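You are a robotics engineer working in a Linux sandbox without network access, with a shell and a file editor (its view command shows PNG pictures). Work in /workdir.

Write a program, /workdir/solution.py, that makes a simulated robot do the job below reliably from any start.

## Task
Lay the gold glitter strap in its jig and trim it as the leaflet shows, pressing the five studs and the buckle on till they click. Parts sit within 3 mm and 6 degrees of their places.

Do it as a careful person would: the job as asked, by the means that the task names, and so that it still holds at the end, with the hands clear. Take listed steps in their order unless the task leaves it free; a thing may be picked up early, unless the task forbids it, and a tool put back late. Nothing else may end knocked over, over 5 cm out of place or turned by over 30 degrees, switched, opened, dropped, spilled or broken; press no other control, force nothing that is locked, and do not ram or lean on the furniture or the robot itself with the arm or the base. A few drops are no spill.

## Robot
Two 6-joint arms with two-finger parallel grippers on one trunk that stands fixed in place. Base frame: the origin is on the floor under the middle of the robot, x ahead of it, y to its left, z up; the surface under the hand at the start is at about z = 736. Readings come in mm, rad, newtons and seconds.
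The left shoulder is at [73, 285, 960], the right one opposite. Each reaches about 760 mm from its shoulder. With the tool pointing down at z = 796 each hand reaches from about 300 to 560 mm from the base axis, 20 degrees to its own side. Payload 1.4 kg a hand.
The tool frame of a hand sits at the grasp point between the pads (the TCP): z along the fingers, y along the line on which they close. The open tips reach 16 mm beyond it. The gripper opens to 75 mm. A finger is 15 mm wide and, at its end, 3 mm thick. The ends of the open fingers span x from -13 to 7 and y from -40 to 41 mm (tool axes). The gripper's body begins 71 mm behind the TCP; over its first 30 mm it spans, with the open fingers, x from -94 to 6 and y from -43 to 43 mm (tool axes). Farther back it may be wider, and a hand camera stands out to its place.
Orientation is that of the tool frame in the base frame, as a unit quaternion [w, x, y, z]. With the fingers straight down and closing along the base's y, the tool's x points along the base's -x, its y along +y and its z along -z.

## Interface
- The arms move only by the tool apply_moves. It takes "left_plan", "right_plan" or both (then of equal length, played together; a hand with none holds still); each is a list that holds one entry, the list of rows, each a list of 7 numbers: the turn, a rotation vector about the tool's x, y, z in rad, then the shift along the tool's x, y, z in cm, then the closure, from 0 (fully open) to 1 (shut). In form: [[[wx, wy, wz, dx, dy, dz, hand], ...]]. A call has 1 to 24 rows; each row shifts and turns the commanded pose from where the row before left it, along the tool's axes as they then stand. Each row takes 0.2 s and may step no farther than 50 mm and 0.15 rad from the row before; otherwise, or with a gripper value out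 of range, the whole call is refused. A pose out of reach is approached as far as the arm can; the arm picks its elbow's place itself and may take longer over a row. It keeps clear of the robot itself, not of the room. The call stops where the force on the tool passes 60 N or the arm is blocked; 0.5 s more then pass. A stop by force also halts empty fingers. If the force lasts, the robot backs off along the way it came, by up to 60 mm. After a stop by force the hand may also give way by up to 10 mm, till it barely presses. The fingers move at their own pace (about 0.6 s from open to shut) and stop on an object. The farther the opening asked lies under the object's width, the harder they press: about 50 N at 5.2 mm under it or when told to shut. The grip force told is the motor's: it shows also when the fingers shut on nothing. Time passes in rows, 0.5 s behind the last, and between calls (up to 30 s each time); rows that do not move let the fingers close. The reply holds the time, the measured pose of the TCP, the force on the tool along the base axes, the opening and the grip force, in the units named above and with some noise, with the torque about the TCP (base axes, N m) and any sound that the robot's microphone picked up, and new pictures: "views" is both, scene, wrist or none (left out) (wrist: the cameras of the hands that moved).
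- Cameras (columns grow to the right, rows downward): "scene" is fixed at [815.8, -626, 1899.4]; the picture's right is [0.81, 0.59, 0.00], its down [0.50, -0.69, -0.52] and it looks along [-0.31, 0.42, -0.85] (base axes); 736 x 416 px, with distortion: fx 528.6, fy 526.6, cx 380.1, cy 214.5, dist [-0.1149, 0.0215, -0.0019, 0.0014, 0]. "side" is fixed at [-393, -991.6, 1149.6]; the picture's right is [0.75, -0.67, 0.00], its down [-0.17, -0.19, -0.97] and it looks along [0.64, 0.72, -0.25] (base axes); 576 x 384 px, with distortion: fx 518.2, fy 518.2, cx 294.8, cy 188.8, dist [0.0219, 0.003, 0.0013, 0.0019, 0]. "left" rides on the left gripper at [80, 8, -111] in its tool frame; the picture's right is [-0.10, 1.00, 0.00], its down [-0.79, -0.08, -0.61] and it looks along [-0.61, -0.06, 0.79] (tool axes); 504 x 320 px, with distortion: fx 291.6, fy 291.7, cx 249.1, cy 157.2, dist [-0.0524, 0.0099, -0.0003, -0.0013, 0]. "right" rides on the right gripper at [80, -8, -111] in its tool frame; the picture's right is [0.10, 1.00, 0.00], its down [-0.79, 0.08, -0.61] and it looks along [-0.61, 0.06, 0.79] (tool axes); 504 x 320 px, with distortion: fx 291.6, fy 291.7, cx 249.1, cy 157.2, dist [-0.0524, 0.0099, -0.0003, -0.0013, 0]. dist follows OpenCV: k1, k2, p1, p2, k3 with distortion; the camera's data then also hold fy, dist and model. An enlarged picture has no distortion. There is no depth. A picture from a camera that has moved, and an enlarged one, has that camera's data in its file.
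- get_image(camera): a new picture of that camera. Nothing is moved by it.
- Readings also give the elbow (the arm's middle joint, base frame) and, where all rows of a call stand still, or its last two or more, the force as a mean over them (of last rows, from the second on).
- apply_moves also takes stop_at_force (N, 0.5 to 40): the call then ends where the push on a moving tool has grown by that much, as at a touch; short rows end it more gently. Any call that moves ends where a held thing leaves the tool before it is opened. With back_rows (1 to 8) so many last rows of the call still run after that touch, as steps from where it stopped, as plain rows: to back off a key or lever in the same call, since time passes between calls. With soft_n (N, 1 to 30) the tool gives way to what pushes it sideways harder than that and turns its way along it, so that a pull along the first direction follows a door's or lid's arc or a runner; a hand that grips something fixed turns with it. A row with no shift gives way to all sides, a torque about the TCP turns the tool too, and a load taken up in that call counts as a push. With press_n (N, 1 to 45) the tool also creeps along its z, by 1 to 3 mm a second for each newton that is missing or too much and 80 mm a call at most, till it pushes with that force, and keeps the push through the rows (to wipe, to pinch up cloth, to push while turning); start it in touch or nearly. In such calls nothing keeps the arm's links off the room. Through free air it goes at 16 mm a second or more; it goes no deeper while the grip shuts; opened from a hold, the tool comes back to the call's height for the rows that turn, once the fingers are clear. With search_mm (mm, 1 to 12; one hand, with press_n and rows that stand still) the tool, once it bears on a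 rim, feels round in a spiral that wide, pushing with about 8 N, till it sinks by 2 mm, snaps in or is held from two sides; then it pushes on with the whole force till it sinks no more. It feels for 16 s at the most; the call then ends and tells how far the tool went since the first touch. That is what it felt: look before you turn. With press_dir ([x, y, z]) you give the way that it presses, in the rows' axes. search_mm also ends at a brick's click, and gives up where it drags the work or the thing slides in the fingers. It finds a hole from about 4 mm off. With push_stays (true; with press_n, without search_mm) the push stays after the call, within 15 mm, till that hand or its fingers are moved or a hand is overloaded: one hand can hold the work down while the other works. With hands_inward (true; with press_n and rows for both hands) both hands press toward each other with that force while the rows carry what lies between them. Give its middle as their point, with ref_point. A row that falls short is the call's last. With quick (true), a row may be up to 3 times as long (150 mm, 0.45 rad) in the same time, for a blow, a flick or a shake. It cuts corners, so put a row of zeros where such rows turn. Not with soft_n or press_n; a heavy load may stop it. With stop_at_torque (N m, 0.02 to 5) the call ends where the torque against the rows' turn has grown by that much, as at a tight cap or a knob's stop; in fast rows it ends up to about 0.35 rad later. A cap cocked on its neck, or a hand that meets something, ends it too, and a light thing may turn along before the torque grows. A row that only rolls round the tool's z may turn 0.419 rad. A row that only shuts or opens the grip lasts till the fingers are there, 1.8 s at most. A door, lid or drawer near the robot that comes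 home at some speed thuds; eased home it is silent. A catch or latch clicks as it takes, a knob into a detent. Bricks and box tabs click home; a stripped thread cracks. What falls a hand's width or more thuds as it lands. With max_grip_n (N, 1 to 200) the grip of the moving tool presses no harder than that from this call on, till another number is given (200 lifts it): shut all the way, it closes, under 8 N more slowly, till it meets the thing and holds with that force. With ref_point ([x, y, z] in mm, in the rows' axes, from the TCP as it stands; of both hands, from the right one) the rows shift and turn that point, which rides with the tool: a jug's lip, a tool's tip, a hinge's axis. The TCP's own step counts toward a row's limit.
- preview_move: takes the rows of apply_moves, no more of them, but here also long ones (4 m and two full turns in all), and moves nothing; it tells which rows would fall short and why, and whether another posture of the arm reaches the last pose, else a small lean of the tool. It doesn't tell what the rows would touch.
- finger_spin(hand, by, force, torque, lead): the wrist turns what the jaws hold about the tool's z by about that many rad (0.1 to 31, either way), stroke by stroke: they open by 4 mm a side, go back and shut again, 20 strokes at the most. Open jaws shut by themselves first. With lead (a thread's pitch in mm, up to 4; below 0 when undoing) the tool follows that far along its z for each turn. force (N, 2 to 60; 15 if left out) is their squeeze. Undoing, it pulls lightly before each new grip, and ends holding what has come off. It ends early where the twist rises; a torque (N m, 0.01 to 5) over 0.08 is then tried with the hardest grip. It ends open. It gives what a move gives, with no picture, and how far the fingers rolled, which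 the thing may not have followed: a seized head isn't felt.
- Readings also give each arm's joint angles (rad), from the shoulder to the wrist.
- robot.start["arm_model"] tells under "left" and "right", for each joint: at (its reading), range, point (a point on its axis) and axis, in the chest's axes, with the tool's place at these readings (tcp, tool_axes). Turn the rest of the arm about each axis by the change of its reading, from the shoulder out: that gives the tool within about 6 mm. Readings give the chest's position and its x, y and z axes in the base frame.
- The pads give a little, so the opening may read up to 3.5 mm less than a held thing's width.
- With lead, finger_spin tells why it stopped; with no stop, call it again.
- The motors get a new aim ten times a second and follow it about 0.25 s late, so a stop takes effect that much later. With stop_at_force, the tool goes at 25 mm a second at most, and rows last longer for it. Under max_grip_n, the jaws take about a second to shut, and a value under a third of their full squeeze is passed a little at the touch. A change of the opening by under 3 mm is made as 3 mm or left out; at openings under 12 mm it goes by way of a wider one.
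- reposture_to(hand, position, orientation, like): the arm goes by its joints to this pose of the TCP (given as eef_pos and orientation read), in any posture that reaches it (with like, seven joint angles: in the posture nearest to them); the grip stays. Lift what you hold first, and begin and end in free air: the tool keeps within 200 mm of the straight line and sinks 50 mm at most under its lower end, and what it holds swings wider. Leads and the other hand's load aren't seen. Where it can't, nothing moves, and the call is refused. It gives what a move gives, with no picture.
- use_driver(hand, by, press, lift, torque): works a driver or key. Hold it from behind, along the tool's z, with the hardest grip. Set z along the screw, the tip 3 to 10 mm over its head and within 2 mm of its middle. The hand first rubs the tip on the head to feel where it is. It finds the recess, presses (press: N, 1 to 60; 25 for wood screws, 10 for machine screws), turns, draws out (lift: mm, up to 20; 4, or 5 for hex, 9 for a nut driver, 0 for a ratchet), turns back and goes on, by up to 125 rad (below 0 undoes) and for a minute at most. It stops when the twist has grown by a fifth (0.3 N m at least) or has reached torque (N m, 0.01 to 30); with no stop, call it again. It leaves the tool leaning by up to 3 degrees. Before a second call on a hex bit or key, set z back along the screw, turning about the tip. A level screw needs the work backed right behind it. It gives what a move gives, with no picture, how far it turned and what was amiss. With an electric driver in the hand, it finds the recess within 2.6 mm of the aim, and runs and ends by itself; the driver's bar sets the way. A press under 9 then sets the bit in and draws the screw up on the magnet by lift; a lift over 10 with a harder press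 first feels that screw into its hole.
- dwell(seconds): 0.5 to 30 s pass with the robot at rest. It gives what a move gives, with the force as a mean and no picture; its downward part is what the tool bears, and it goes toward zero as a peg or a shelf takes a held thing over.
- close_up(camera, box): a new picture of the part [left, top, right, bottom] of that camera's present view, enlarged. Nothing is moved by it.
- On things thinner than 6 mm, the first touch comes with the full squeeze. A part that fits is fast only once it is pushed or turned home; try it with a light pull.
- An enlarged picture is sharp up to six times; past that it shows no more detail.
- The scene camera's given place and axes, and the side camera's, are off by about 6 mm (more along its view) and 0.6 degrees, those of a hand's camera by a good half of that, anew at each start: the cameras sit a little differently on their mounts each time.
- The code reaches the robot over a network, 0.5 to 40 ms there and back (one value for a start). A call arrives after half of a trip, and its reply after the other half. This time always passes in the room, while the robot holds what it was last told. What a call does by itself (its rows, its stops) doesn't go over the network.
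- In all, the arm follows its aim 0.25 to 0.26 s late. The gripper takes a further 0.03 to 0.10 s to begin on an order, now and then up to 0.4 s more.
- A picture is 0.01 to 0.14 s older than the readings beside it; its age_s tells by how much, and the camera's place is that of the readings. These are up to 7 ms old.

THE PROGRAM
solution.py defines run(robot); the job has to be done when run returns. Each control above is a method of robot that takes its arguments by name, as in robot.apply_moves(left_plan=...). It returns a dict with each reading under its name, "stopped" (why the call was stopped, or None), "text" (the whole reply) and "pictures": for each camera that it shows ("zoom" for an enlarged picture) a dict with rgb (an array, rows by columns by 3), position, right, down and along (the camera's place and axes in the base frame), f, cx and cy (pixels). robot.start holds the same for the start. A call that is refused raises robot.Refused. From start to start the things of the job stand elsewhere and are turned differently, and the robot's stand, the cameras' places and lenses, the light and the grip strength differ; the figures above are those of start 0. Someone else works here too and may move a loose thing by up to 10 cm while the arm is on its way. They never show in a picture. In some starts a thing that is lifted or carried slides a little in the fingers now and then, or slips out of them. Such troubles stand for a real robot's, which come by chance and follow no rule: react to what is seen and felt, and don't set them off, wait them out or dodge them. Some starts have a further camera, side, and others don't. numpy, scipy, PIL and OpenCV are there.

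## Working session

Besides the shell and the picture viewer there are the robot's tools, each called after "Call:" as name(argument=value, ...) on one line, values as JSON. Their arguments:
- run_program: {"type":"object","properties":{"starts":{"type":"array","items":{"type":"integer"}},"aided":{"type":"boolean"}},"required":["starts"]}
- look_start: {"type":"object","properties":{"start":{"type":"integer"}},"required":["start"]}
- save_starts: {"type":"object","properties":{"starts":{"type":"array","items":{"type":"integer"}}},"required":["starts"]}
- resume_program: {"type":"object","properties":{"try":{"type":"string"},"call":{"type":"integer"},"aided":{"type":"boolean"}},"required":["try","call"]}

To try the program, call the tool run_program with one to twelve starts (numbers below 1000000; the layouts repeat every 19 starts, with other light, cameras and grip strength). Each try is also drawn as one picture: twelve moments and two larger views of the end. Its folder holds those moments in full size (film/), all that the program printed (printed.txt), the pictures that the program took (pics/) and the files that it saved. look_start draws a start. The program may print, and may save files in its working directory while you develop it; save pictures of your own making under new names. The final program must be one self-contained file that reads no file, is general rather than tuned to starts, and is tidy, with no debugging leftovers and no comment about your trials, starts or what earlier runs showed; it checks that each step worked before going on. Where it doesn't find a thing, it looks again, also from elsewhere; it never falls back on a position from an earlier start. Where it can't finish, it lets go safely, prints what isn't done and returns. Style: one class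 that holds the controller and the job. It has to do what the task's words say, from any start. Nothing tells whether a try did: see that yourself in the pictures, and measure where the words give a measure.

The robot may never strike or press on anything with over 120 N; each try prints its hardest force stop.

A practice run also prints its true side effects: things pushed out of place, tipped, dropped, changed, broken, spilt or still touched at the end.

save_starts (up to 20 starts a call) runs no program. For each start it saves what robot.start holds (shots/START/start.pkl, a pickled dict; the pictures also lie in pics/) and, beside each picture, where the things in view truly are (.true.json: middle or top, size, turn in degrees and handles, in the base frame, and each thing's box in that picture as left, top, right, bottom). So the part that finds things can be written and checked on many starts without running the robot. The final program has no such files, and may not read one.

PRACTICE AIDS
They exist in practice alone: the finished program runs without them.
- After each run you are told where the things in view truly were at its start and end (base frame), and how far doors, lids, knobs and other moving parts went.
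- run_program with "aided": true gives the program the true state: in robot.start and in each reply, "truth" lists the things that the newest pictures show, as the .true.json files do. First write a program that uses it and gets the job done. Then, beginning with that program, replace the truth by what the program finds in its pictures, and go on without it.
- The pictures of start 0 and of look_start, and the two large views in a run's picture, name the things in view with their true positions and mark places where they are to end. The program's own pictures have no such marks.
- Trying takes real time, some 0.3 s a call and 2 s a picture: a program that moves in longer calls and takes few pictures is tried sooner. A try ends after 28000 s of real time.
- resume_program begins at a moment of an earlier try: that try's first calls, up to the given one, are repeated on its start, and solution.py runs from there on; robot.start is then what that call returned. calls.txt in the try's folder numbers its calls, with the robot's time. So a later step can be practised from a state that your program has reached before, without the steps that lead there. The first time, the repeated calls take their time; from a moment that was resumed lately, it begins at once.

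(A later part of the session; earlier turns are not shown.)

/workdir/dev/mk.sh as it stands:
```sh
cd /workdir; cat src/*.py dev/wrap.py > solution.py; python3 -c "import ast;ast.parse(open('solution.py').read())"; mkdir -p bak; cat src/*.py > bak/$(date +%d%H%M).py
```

Call:
run_program(starts=[165,166,167,168,169,170,171,172,173,174,175,176], aided=false)

```text
start 165: the program ran to its end; ended at 753 s after 556 calls; force stops 0; side effects: none; picture: runs/057_start165/film.png
truly, at the start (base frame, mm): glitter strap middle [443.0, 235.0, 771.0], turned -175.0 degrees; large petal ring middle [341.0, -155.0, 747.0], turned 98.0 degrees; small petal ring middle [337.0, -286.0, 747.0], turned 90.0 degrees; yellow bead stud middle [316.0, -13.0, 749.0], turned 118.0 degrees; teal jewel stud middle [385.0, -331.0, 749.0], turned 16.0 degrees; teal jewel stud middle [453.0, -139.0, 749.0], turned 102.0 degrees; red jewel stud middle [451.0, -37.0, 749.0], turned 99.0 degrees; red jewel stud middle [515.0, -414.0, 749.0], turned -123.0 degrees; trim buckle middle [350.0, -222.0, 747.0], turned 5.0 degrees; strap leaflet middle [640.0, -57.0, 873.0], turned -94.0 degrees
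truly, at the end (base frame, mm): glitter strap middle [391.0, -39.0, 777.0], turned -86.0 degrees; large petal ring middle [393.0, -52.0, 772.0], turned 154.0 degrees; small petal ring middle [392.0, -53.0, 780.0], turned -177.0 degrees; yellow bead stud middle [392.0, -52.0, 790.0], turned -12.0 degrees; teal jewel stud middle [395.0, -89.0, 775.0], turned -84.0 degrees; teal jewel stud middle [389.0, -15.0, 775.0], turned -178.0 degrees; red jewel stud middle [388.0, 7.0, 775.0], turned -60.0 degrees; red jewel stud middle [397.0, -112.0, 775.0], turned 97.0 degrees; trim buckle middle [385.0, 42.0, 772.0], turned 94.0 degrees
Done: the strap lies in its jig with all its trims on.

start 166: the program ran to its end; ended at 924 s after 631 calls; force stops 0; side effects: none; picture: runs/057_start166/film.png
truly, at the start (base frame, mm): glitter strap middle [501.0, 340.0, 743.0], turned 29.0 degrees; large petal ring middle [355.0, -321.0, 734.0], turned -18.0 degrees; small petal ring middle [361.0, -237.0, 734.0], turned -68.0 degrees; yellow bead stud middle [554.0, -97.0, 736.0], turned -49.0 degrees; teal jewel stud middle [589.0, -99.0, 736.0], turned 113.0 degrees; teal jewel stud middle [468.0, -211.0, 736.0], turned 132.0 degrees; red jewel stud middle [405.0, 150.0, 736.0], turned -162.0 degrees; red jewel stud middle [587.0, -194.0, 736.0], turned -104.0 degrees; trim buckle middle [342.0, -159.0, 734.0], turned 124.0 degrees
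truly, at the end (base frame, mm): glitter strap middle [505.0, 7.0, 763.0], turned -97.0 degrees; large petal ring middle [503.0, -6.0, 759.0], turned 24.0 degrees; small petal ring middle [504.0, -6.0, 766.0], turned -6.0 degrees; yellow bead stud middle [504.0, -6.0, 776.0], turned -177.0 degrees; teal jewel stud middle [500.0, -43.0, 761.0], turned -167.0 degrees; teal jewel stud middle [508.0, 31.0, 761.0], turned -170.0 degrees; red jewel stud middle [511.0, 53.0, 761.0], turned 39.0 degrees; red jewel stud middle [497.0, -65.0, 761.0], turned 56.0 degrees; trim buckle middle [515.0, 88.0, 759.0], turned -97.0 degrees
Done: the strap lies in its jig with all its trims on.

start 167: the program ran to its end; ended at 841 s after 596 calls; force stops 0; side effects: none; picture: runs/057_start167/film.png
truly, at the start (base frame, mm): glitter strap middle [309.0, 80.0, 761.0], turned -40.0 degrees; large petal ring middle [545.0, -160.0, 740.0], turned -138.0 degrees; small petal ring middle [382.0, -157.0, 740.0], turned 126.0 degrees; yellow bead stud middle [316.0, 57.0, 743.0], turned -45.0 degrees; teal jewel stud middle [480.0, -125.0, 743.0], turned -148.0 degrees; teal jewel stud middle [475.0, -207.0, 743.0], turned 4.0 degrees; red jewel stud middle [570.0, -63.0, 743.0], turned 126.0 degrees; red jewel stud middle [454.0, -252.0, 743.0], turned 16.0 degrees; trim buckle middle [479.0, 124.0, 740.0], turned -147.0 degrees; strap leaflet middle [561.0, 283.0, 860.0], turned -54.0 degrees
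truly, at the end (base frame, mm): glitter strap middle [403.0, 96.0, 774.0], turned -57.0 degrees; large petal ring middle [412.0, 83.0, 769.0], turned -116.0 degrees; small petal ring middle [411.0, 82.0, 778.0], turned -26.0 degrees; yellow bead stud middle [411.0, 83.0, 789.0], turned 55.0 degrees; teal jewel stud middle [388.0, 119.0, 772.0], turned -109.0 degrees; teal jewel stud middle [435.0, 47.0, 772.0], turned 24.0 degrees; red jewel stud middle [374.0, 141.0, 772.0], turned 174.0 degrees; red jewel stud middle [449.0, 25.0, 772.0], turned -135.0 degrees; trim buckle middle [351.0, 175.0, 769.0], turned -57.0 degrees
truly, parts that move: label printer power switch turns from 0 (shut) to 90 (open) degrees: -0 at the start, -0 to -0 on the way, -0 at the end
Done: the strap lies in its jig with all its trims on.

start 168: the program ran to its end; ended at 831 s after 625 calls; force stops 0; side effects: none; picture: runs/057_start168/film.png
truly, at the start (base frame, mm): glitter strap middle [543.0, 146.0, 767.0], turned 99.0 degrees; large petal ring middle [475.0, -358.0, 742.0], turned -74.0 degrees; small petal ring middle [287.0, -412.0, 742.0], turned -136.0 degrees; yellow bead stud middle [332.0, -39.0, 744.0], turned 19.0 degrees; teal jewel stud middle [391.0, -104.0, 744.0], turned -36.0 degrees; teal jewel stud middle [424.0, -173.0, 744.0], turned 132.0 degrees; red jewel stud middle [552.0, -418.0, 744.0], turned -19.0 degrees; red jewel stud middle [587.0, -334.0, 744.0], turned -15.0 degrees; trim buckle middle [333.0, -272.0, 742.0], turned -171.0 degrees
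truly, at the end (base frame, mm): glitter strap middle [476.0, -83.0, 771.0], turned -93.0 degrees; large petal ring middle [476.0, -96.0, 767.0], turned -35.0 degrees; small petal ring middle [475.0, -96.0, 774.0], turned 56.0 degrees; yellow bead stud middle [476.0, -96.0, 784.0], turned -13.0 degrees; teal jewel stud middle [478.0, -59.0, 769.0], turned 104.0 degrees; teal jewel stud middle [473.0, -133.0, 769.0], turned -106.0 degrees; red jewel stud middle [472.0, -155.0, 769.0], turned -170.0 degrees; red jewel stud middle [479.0, -37.0, 769.0], turned 53.0 degrees; trim buckle middle [481.0, -2.0, 767.0], turned -93.0 degrees
Done: the strap lies in its jig with all its trims on.

start 169: the program ran to its end; ended at 1230 s after 872 calls; force stops 0; side effects: none; picture: runs/057_start169/film.png
truly, at the start (base frame, mm): glitter strap middle [461.0, 294.0, 762.0], turned -172.0 degrees; large petal ring middle [494.0, -121.0, 740.0], turned -167.0 degrees; small petal ring middle [548.0, 139.0, 740.0], turned -8.0 degrees; yellow bead stud middle [641.0, -123.0, 743.0], turned 166.0 degrees; teal jewel stud middle [369.0, 51.0, 743.0], turned -159.0 degrees; teal jewel stud middle [494.0, -236.0, 743.0], turned -157.0 degrees; red jewel stud middle [543.0, 8.0, 743.0], turned 48.0 degrees; red jewel stud middle [396.0, -181.0, 743.0], turned -119.0 degrees; trim buckle middle [612.0, -76.0, 740.0], turned -103.0 degrees
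truly, at the end (base frame, mm): glitter strap middle [477.0, 92.0, 772.0], turned -90.0 degrees; large petal ring middle [478.0, 77.0, 767.0], turned 32.0 degrees; small petal ring middle [477.0, 77.0, 775.0], turned -1.0 degrees; yellow bead stud middle [477.0, 77.0, 786.0], turned -171.0 degrees; teal jewel stud middle [477.0, 118.0, 770.0], turned 42.0 degrees; teal jewel stud middle [477.0, 37.0, 770.0], turned 103.0 degrees; red jewel stud middle [478.0, 142.0, 770.0], turned -120.0 degrees; red jewel stud middle [477.0, 13.0, 770.0], turned 172.0 degrees; trim buckle middle [478.0, 180.0, 767.0], turned -90.0 degrees
Trouble with the yellow stud: stopped in row 15 (right hand): the held thing left the tool; the commanded pose is now the measured one
Trouble with the second teal stud: the arm can't follow its path
Done: the strap lies in its jig with all its trims on.

start 170: the program ran to its end; ended at 806 s after 561 calls; force stops 0; side effects: none; picture: runs/057_start170/film.png
truly, at the start (base frame, mm): glitter strap middle [292.0, 285.0, 747.0], turned -49.0 degrees; large petal ring middle [479.0, -38.0, 734.0], turned -147.0 degrees; small petal ring middle [495.0, -215.0, 734.0], turned -95.0 degrees; yellow bead stud middle [382.0, -105.0, 737.0], turned 54.0 degrees; teal jewel stud middle [345.0, -9.0, 737.0], turned -26.0 degrees; teal jewel stud middle [308.0, -280.0, 737.0], turned -106.0 degrees; red jewel stud middle [266.0, -15.0, 737.0], turned 22.0 degrees; red jewel stud middle [282.0, -53.0, 737.0], turned -170.0 degrees; trim buckle middle [251.0, 108.0, 734.0], turned -136.0 degrees; strap leaflet middle [601.0, 132.0, 870.0], turned -78.0 degrees
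truly, at the end (base frame, mm): glitter strap middle [398.0, 34.0, 765.0], turned -77.0 degrees; large petal ring middle [402.0, 20.0, 761.0], turned -136.0 degrees; small petal ring middle [401.0, 20.0, 769.0], turned -46.0 degrees; yellow bead stud middle [401.0, 20.0, 779.0], turned -137.0 degrees; teal jewel stud middle [392.0, 58.0, 763.0], turned 45.0 degrees; teal jewel stud middle [410.0, -18.0, 763.0], turned 134.0 degrees; red jewel stud middle [416.0, -41.0, 763.0], turned -85.0 degrees; red jewel stud middle [387.0, 81.0, 763.0], turned -41.0 degrees; trim buckle middle [378.0, 118.0, 761.0], turned -77.0 degrees
Done: the strap lies in its jig with all its trims on.

start 171: the program ran to its end; ended at 874 s after 643 calls; force stops 0; side effects: none; picture: runs/057_start171/film.png
truly, at the start (base frame, mm): glitter strap middle [456.0, 164.0, 766.0], turned -51.0 degrees; large petal ring middle [585.0, -230.0, 740.0], turned -120.0 degrees; small petal ring middle [369.0, -210.0, 740.0], turned -180.0 degrees; yellow bead stud middle [402.0, -350.0, 742.0], turned 142.0 degrees; teal jewel stud middle [313.0, -299.0, 742.0], turned 145.0 degrees; teal jewel stud middle [369.0, -416.0, 742.0], turned 88.0 degrees; red jewel stud middle [472.0, -377.0, 742.0], turned -174.0 degrees; red jewel stud middle [583.0, -356.0, 742.0], turned 6.0 degrees; trim buckle middle [418.0, -104.0, 740.0], turned -54.0 degrees
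truly, at the end (base frame, mm): glitter strap middle [503.0, -71.0, 773.0], turned -98.0 degrees; large petal ring middle [501.0, -86.0, 768.0], turned -98.0 degrees; small petal ring middle [501.0, -85.0, 777.0], turned -10.0 degrees; yellow bead stud middle [501.0, -86.0, 788.0], turned 23.0 degrees; teal jewel stud middle [507.0, -44.0, 771.0], turned -156.0 degrees; teal jewel stud middle [495.0, -128.0, 771.0], turned 116.0 degrees; red jewel stud middle [491.0, -153.0, 771.0], turned 165.0 degrees; red jewel stud middle [511.0, -18.0, 771.0], turned 86.0 degrees; trim buckle middle [516.0, 21.0, 768.0], turned -98.0 degrees
Done: the strap lies in its jig with all its trims on.

start 172: the program ran to its end; ended at 905 s after 680 calls; force stops 0; side effects: none; picture: runs/057_start172/film.png
truly, at the start (base frame, mm): glitter strap middle [439.0, 232.0, 768.0], turned 64.0 degrees; large petal ring middle [599.0, 191.0, 752.0], turned 150.0 degrees; small petal ring middle [546.0, 14.0, 752.0], turned 59.0 degrees; yellow bead stud middle [397.0, 51.0, 755.0], turned 139.0 degrees; teal jewel stud middle [307.0, -104.0, 755.0], turned 139.0 degrees; teal jewel stud middle [601.0, -16.0, 755.0], turned 151.0 degrees; red jewel stud middle [426.0, -132.0, 755.0], turned 47.0 degrees; red jewel stud middle [626.0, 91.0, 755.0], turned 167.0 degrees; trim buckle middle [399.0, -58.0, 752.0], turned 13.0 degrees
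truly, at the end (base frame, mm): glitter strap middle [519.0, 205.0, 785.0], turned -100.0 degrees; large petal ring middle [517.0, 191.0, 780.0], turned -159.0 degrees; small petal ring middle [516.0, 191.0, 788.0], turned -69.0 degrees; yellow bead stud middle [516.0, 191.0, 799.0], turned 117.0 degrees; teal jewel stud middle [523.0, 231.0, 782.0], turned -150.0 degrees; teal jewel stud middle [510.0, 150.0, 782.0], turned -167.0 degrees; red jewel stud middle [528.0, 255.0, 782.0], turned -89.0 degrees; red jewel stud middle [505.0, 126.0, 782.0], turned -40.0 degrees; trim buckle middle [534.0, 294.0, 780.0], turned 80.0 degrees
Done: the strap lies in its jig with all its trims on.

start 173: the program ran to its end; ended at 3269 s after 1684 calls; force stops 0; side effects: wj trim red1 on the floor; picture: runs/057_start173/film.png
truly, at the start (base frame, mm): glitter strap middle [412.0, 291.0, 768.0], turned 168.0 degrees; large petal ring middle [398.0, 100.0, 750.0], turned -150.0 degrees; small petal ring middle [469.0, -270.0, 750.0], turned -167.0 degrees; yellow bead stud middle [659.0, -161.0, 753.0], turned 168.0 degrees; teal jewel stud middle [329.0, 37.0, 753.0], turned -37.0 degrees; teal jewel stud middle [566.0, -164.0, 753.0], turned 95.0 degrees; red jewel stud middle [367.0, -110.0, 753.0], turned 21.0 degrees; red jewel stud middle [318.0, -25.0, 753.0], turned 158.0 degrees; trim buckle middle [480.0, -144.0, 750.0], turned -70.0 degrees
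truly, at the end (base frame, mm): glitter strap middle [499.0, 85.0, 782.0], turned -93.0 degrees; large petal ring middle [499.0, 71.0, 777.0], turned -153.0 degrees; small petal ring middle [499.0, 72.0, 785.0], turned -124.0 degrees; yellow bead stud middle [498.0, 71.0, 795.0], turned 160.0 degrees; teal jewel stud middle [500.0, 111.0, 779.0], turned 103.0 degrees; teal jewel stud middle [496.0, 32.0, 779.0], turned -65.0 degrees; red jewel stud middle [367.0, -110.0, 753.0], turned 21.0 degrees; red jewel stud middle [153.0, -348.0, 13.0], turned 50.0 degrees; trim buckle middle [480.0, -144.0, 750.0], turned -70.0 degrees
Trouble with the first red stud: stopped in row 5 (left hand): the held thing left the tool; the commanded pose is now the measured one
Trouble with the first red stud: the first red stud is nowhere to be seen
Trouble with the first red stud: the first red stud is nowhere to be seen
Trouble with the first red stud: the first red stud is nowhere to be seen
Trouble with the first red stud: the first red stud is nowhere to be seen
Trouble with the first red stud: the first red stud is nowhere to be seen
Trouble with the first red stud: the first red stud is nowhere to be seen
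Trouble with the first red stud: the first red stud is nowhere to be seen
Trouble with the first red stud: the first red stud is nowhere to be seen
Trouble with the first red stud: the first red stud is nowhere to be seen
Trouble with the first red stud: the first red stud is nowhere to be seen
Trouble with the first red stud: the first red stud is nowhere to be seen
Stopped: the first red stud can't be set. Not done: first red stud, second red stud, buckle

start 174: the program ran to its end; ended at 798 s after 622 calls; force stops 0; side effects: none; picture: runs/057_start174/film.png
truly, at the start (base frame, mm): glitter strap middle [460.0, 139.0, 769.0], turned 65.0 degrees; large petal ring middle [389.0, -112.0, 748.0], turned -125.0 degrees; small petal ring middle [561.0, -252.0, 748.0], turned -132.0 degrees; yellow bead stud middle [331.0, -64.0, 751.0], turned -168.0 degrees; teal jewel stud middle [543.0, -143.0, 751.0], turned -68.0 degrees; teal jewel stud middle [369.0, -471.0, 751.0], turned -167.0 degrees; red jewel stud middle [514.0, -482.0, 751.0], turned -16.0 degrees; red jewel stud middle [486.0, -444.0, 751.0], turned 34.0 degrees; trim buckle middle [536.0, -368.0, 748.0], turned -62.0 degrees
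truly, at the end (base frame, mm): glitter strap middle [486.0, -132.0, 778.0], turned -96.0 degrees; large petal ring middle [485.0, -145.0, 774.0], turned -96.0 degrees; small petal ring middle [485.0, -146.0, 781.0], turned 54.0 degrees; yellow bead stud middle [485.0, -145.0, 792.0], turned -170.0 degrees; teal jewel stud middle [481.0, -183.0, 776.0], turned -37.0 degrees; teal jewel stud middle [489.0, -107.0, 776.0], turned -68.0 degrees; red jewel stud middle [491.0, -85.0, 776.0], turned 16.0 degrees; red jewel stud middle [478.0, -205.0, 776.0], turned 84.0 degrees; trim buckle middle [495.0, -49.0, 774.0], turned 84.0 degrees
Done: the strap lies in its jig with all its trims on.

start 175: the program ran to its end; ended at 943 s after 672 calls; force stops 0; side effects: none; picture: runs/057_start175/film.png
truly, at the start (base frame, mm): glitter strap middle [435.0, 357.0, 756.0], turned -145.0 degrees; large petal ring middle [304.0, -239.0, 746.0], turned 162.0 degrees; small petal ring middle [327.0, -178.0, 746.0], turned -168.0 degrees; yellow bead stud middle [516.0, -98.0, 748.0], turned 180.0 degrees; teal jewel stud middle [449.0, -235.0, 748.0], turned 131.0 degrees; teal jewel stud middle [281.0, -87.0, 748.0], turned 23.0 degrees; red jewel stud middle [390.0, -223.0, 748.0], turned 31.0 degrees; red jewel stud middle [606.0, -328.0, 748.0], turned -168.0 degrees; trim buckle middle [512.0, -283.0, 746.0], turned -164.0 degrees; strap leaflet middle [680.0, -28.0, 873.0], turned -104.0 degrees
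truly, at the end (base frame, mm): glitter strap middle [447.0, 29.0, 778.0], turned -101.0 degrees; large petal ring middle [444.0, 14.0, 773.0], turned -160.0 degrees; small petal ring middle [444.0, 15.0, 782.0], turned 170.0 degrees; yellow bead stud middle [444.0, 14.0, 793.0], turned -155.0 degrees; teal jewel stud middle [436.0, -26.0, 776.0], turned 2.0 degrees; teal jewel stud middle [452.0, 55.0, 776.0], turned 146.0 degrees; red jewel stud middle [457.0, 79.0, 776.0], turned 114.0 degrees; red jewel stud middle [431.0, -51.0, 776.0], turned -100.0 degrees; trim buckle middle [464.0, 117.0, 774.0], turned -101.0 degrees
Trouble with the first teal stud: the arm can't follow its path
Trouble with the first teal stud: the first teal stud doesn't click
Done: the strap lies in its jig with all its trims on.

start 176: the program ran to its end; ended at 831 s after 653 calls; force stops 0; side effects: none; picture: runs/057_start176/film.png
truly, at the start (base frame, mm): glitter strap middle [350.0, -102.0, 762.0], turned 84.0 degrees; large petal ring middle [399.0, -233.0, 746.0], turned 62.0 degrees; small petal ring middle [424.0, -78.0, 746.0], turned -60.0 degrees; yellow bead stud middle [371.0, -156.0, 748.0], turned 131.0 degrees; teal jewel stud middle [383.0, -121.0, 748.0], turned 57.0 degrees; teal jewel stud middle [479.0, -230.0, 748.0], turned -142.0 degrees; red jewel stud middle [524.0, -460.0, 748.0], turned -58.0 degrees; red jewel stud middle [555.0, -227.0, 748.0], turned -122.0 degrees; trim buckle middle [398.0, -16.0, 746.0], turned -14.0 degrees
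truly, at the end (base frame, mm): glitter strap middle [504.0, -69.0, 778.0], turned -86.0 degrees; large petal ring middle [506.0, -83.0, 774.0], turned 32.0 degrees; small petal ring middle [505.0, -83.0, 782.0], turned -56.0 degrees; yellow bead stud middle [506.0, -83.0, 793.0], turned -18.0 degrees; teal jewel stud middle [502.0, -42.0, 776.0], turned 4.0 degrees; teal jewel stud middle [509.0, -124.0, 776.0], turned -131.0 degrees; red jewel stud middle [511.0, -149.0, 776.0], turned 162.0 degrees; red jewel stud middle [501.0, -18.0, 776.0], turned -42.0 degrees; trim buckle middle [498.0, 21.0, 774.0], turned 94.0 degrees
Trouble with the yellow stud: the arm can't follow its path
Trouble with the first red stud: the first red stud isn't under the fingers
Done: the strap lies in its jig with all its trims on.
```

```bash
cd /workdir; sh dev/mk.sh; cat dev/track.py
```

```text
import pickle,sys,glob
d=sorted(glob.glob('/workdir/runs/*'+sys.argv[1]))[-1]
s,L=pickle.load(open(d+'/log.pkl','rb')); last={}
for i,(n,k,o) in enumerate(L):
    T=[t for t in o.get('truth') or [] if sys.argv[2] in t['name']]
    c=[([round(x) for x in t['centre']],t['tilt']) for t in T]
    if T and c!=last and int(sys.argv[3])<=i+1<=int(sys.argv[4]): print(i+1,c); last=c
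```

Call:
run_program(starts=[173,161,169], aided=true)

```text
start 173: the program ran to its end; ended at 1052 s after 775 calls; force stops 0; side effects: none; picture: runs/058_start173/film.png
truly, at the start (base frame, mm): glitter strap middle [412.0, 291.0, 768.0], turned 168.0 degrees; large petal ring middle [398.0, 100.0, 750.0], turned -150.0 degrees; small petal ring middle [469.0, -270.0, 750.0], turned -167.0 degrees; yellow bead stud middle [659.0, -161.0, 753.0], turned 168.0 degrees; teal jewel stud middle [329.0, 37.0, 753.0], turned -37.0 degrees; teal jewel stud middle [566.0, -164.0, 753.0], turned 95.0 degrees; red jewel stud middle [367.0, -110.0, 753.0], turned 21.0 degrees; red jewel stud middle [318.0, -25.0, 753.0], turned 158.0 degrees; trim buckle middle [480.0, -144.0, 750.0], turned -70.0 degrees
truly, at the end (base frame, mm): glitter strap middle [497.0, 87.0, 782.0], turned -93.0 degrees; large petal ring middle [496.0, 74.0, 777.0], turned -91.0 degrees; small petal ring middle [497.0, 74.0, 785.0], turned -122.0 degrees; yellow bead stud middle [497.0, 73.0, 795.0], turned 176.0 degrees; teal jewel stud middle [498.0, 113.0, 779.0], turned 104.0 degrees; teal jewel stud middle [495.0, 34.0, 779.0], turned -64.0 degrees; red jewel stud middle [494.0, 10.0, 779.0], turned 45.0 degrees; red jewel stud middle [499.0, 136.0, 779.0], turned -84.0 degrees; trim buckle middle [501.0, 174.0, 777.0], turned -93.0 degrees
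Done: the strap lies in its jig with all its trims on.
[0l p1 [1l p1 [2r [2l p2 [3r [3l p1 snap F36 [4l p2 snap F28 [5r [5l p4 snap F21 [6l p13 snap F28 [7l p4 snap F29 [8r [8l p1 snap F22 BAD2 BACK yaws [2.0, 1.0, 0.0] leaf err [ 1. -1.] moved 0.0 | real 797 cpu 90

start 161: the program ran to its end; ended at 894 s after 610 calls; force stops 0; side effects: none; picture: runs/058_start161/film.png
truly, at the start (base frame, mm): glitter strap middle [356.0, 206.0, 757.0], turned 91.0 degrees; large petal ring middle [397.0, -76.0, 744.0], turned 38.0 degrees; small petal ring middle [495.0, -156.0, 744.0], turned 29.0 degrees; yellow bead stud middle [289.0, 159.0, 746.0], turned -141.0 degrees; teal jewel stud middle [323.0, -181.0, 746.0], turned -60.0 degrees; teal jewel stud middle [499.0, 303.0, 746.0], turned 113.0 degrees; red jewel stud middle [551.0, -71.0, 746.0], turned 142.0 degrees; red jewel stud middle [486.0, -105.0, 746.0], turned -174.0 degrees; trim buckle middle [390.0, 86.0, 744.0], turned 70.0 degrees; strap leaflet middle [664.0, 272.0, 878.0], turned -79.0 degrees
truly, at the end (base frame, mm): glitter strap middle [448.0, 196.0, 775.0], turned -82.0 degrees; large petal ring middle [451.0, 183.0, 770.0], turned 98.0 degrees; small petal ring middle [451.0, 182.0, 778.0], turned -113.0 degrees; yellow bead stud middle [450.0, 182.0, 789.0], turned -11.0 degrees; teal jewel stud middle [445.0, 221.0, 773.0], turned 111.0 degrees; teal jewel stud middle [455.0, 144.0, 773.0], turned -95.0 degrees; red jewel stud middle [442.0, 244.0, 773.0], turned 24.0 degrees; red jewel stud middle [458.0, 120.0, 773.0], turned -41.0 degrees; trim buckle middle [437.0, 281.0, 770.0], turned 98.0 degrees
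Done: the strap lies in its jig with all its trims on.
[0l p1 [1l p1 [2r [2l p1 [3l p1 snap F20 [4r [4l p1 snap F20 [5l p3 snap F19 [6r [6l p2 snap F27 [7r [7l p1 snap F20 [8l p1 snap F20 BACK yaws [0.0, -1.0, 0.0] leaf err [-4.  2.] moved 0.0 | real 641 cpu 78

start 169: the program ran to its end; ended at 1116 s after 797 calls; force stops 0; side effects: none; picture: runs/058_start169/film.png
truly, at the start (base frame, mm): glitter strap middle [461.0, 294.0, 762.0], turned -172.0 degrees; large petal ring middle [494.0, -121.0, 740.0], turned -167.0 degrees; small petal ring middle [548.0, 139.0, 740.0], turned -8.0 degrees; yellow bead stud middle [641.0, -123.0, 743.0], turned 166.0 degrees; teal jewel stud middle [369.0, 51.0, 743.0], turned -159.0 degrees; teal jewel stud middle [494.0, -236.0, 743.0], turned -157.0 degrees; red jewel stud middle [543.0, 8.0, 743.0], turned 48.0 degrees; red jewel stud middle [396.0, -181.0, 743.0], turned -119.0 degrees; trim buckle middle [612.0, -76.0, 740.0], turned -103.0 degrees
truly, at the end (base frame, mm): glitter strap middle [477.0, 92.0, 772.0], turned -90.0 degrees; large petal ring middle [476.0, 77.0, 767.0], turned -90.0 degrees; small petal ring middle [476.0, 77.0, 775.0], turned 0.0 degrees; yellow bead stud middle [477.0, 77.0, 786.0], turned -43.0 degrees; teal jewel stud middle [477.0, 117.0, 770.0], turned 41.0 degrees; teal jewel stud middle [476.0, 37.0, 770.0], turned -107.0 degrees; red jewel stud middle [477.0, 142.0, 770.0], turned -120.0 degrees; red jewel stud middle [476.0, 13.0, 770.0], turned 160.0 degrees; trim buckle middle [477.0, 180.0, 767.0], turned 90.0 degrees
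Done: the strap lies in its jig with all its trims on.
FIND [0l p1 [1r [1l p1 [2l p5 [3r [3l p1 snap F20 [4l p1 snap F28 [5r [5l p1 snap F21 [6l p1 snap F12 [7r p1 snap F32 [8r [8r [8l p2 snap F20 BACK yaws [0.0, 0.0, 0.0] leaf err [-0.  1.] moved 0.0 | real 772 cpu 90
```

```bash
cd /workdir && ls && ls bak dev src && cat src/*.py > solution.py && cmp solution.py bak/final2.py && wc -l solution.py
```

```text
bak
dev
pics
runs
shots
solution.py
src
start0
bak:
040312.py
040320.py
040324.py
040340.py
040414.py
040434.py
040440.py
040510.py
040516.py
040526.py
040527.py
040544.py
040552.py
040612.py
040622.py
040625.py
040641.py
040653.py
040707.py
040720.py
040750.py
040827.py
040835.py
040842.py
040903.py
040904.py
040950.py
041014.py
041026.py
041102.py
041130.py
041148.py
041219.py
041249.py
041329.py
041357.py
041407.py
041503.py
final1.py
final2.py
src_v1

dev:
a.png
aims.py
b.png
base1.py
base2.py
c.png
calls.py
cam.py
e1.py
e10.py
e11.py
e12.py
e13.py
e14.py
e15.py
e16.py
e2.py
e3.py
e4.py
e5.py
e6.py
e7.py
e8.py
e9.py
ed.py
exp.py
exp_old.py
exp_toppled.py
firsts.pkl
fits.pkl
fits16.pkl
geo.py
geo2.py
geo3.py
hooks.py
jigs.pkl
jigs2.pkl
jl.py
kin.py
leads.py
leaf.png
leaf.py
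leafb.png
leaves.pkl
leaves2.pkl
lib.py
lying.pkl
m0.png
m1.png
m2.png
mk.sh
mosaic.py
odd.py
pic.py
plans.py
presses.py
queue.txt
rel.py
replay.py
sheet.py
smoke.py
state.py
states
sync.py
t1.py
t10.py
t11.py
t12.py
t13.py
t14.py
t15.py
t16.py
t17.py
t18.py
t19.py
t2.py
t20.py
t21.py
t22.py
t23.py
t24.py
t25.py
t26.py
t27.py
t28.py
t29.py
t3.py
t30.py
t31.py
t32.py
t33.py
t34.py
t35.py
t36.py
t37.py
t38.py
t39.py
t4.py
t40.py
t41.py
t42.py
t43.py
t44.py
t45.py
t46.py
t47.py
t48.py
t49.py
t5.py
t50.py
t51.py
t52.py
t53.py
t54.py
t55.py
t56.py
t57.py
t6.py
t60.py
t61.py
t62.py
t63.py
t64.py
t65.py
t66.py
t67.py
t68.py
t7.py
t70.py
t8.py
t9.py
tints.pkl
trace.txt
track.py
truth.py
util.py
worlds.pkl
worlds.py
wrap.py

src:
a_head.py
b_shapes.py
c_vision.py
d_find.py
e_arm.py
f_kinds.py
g_job.py
h_job.py
1612 solution.py
```

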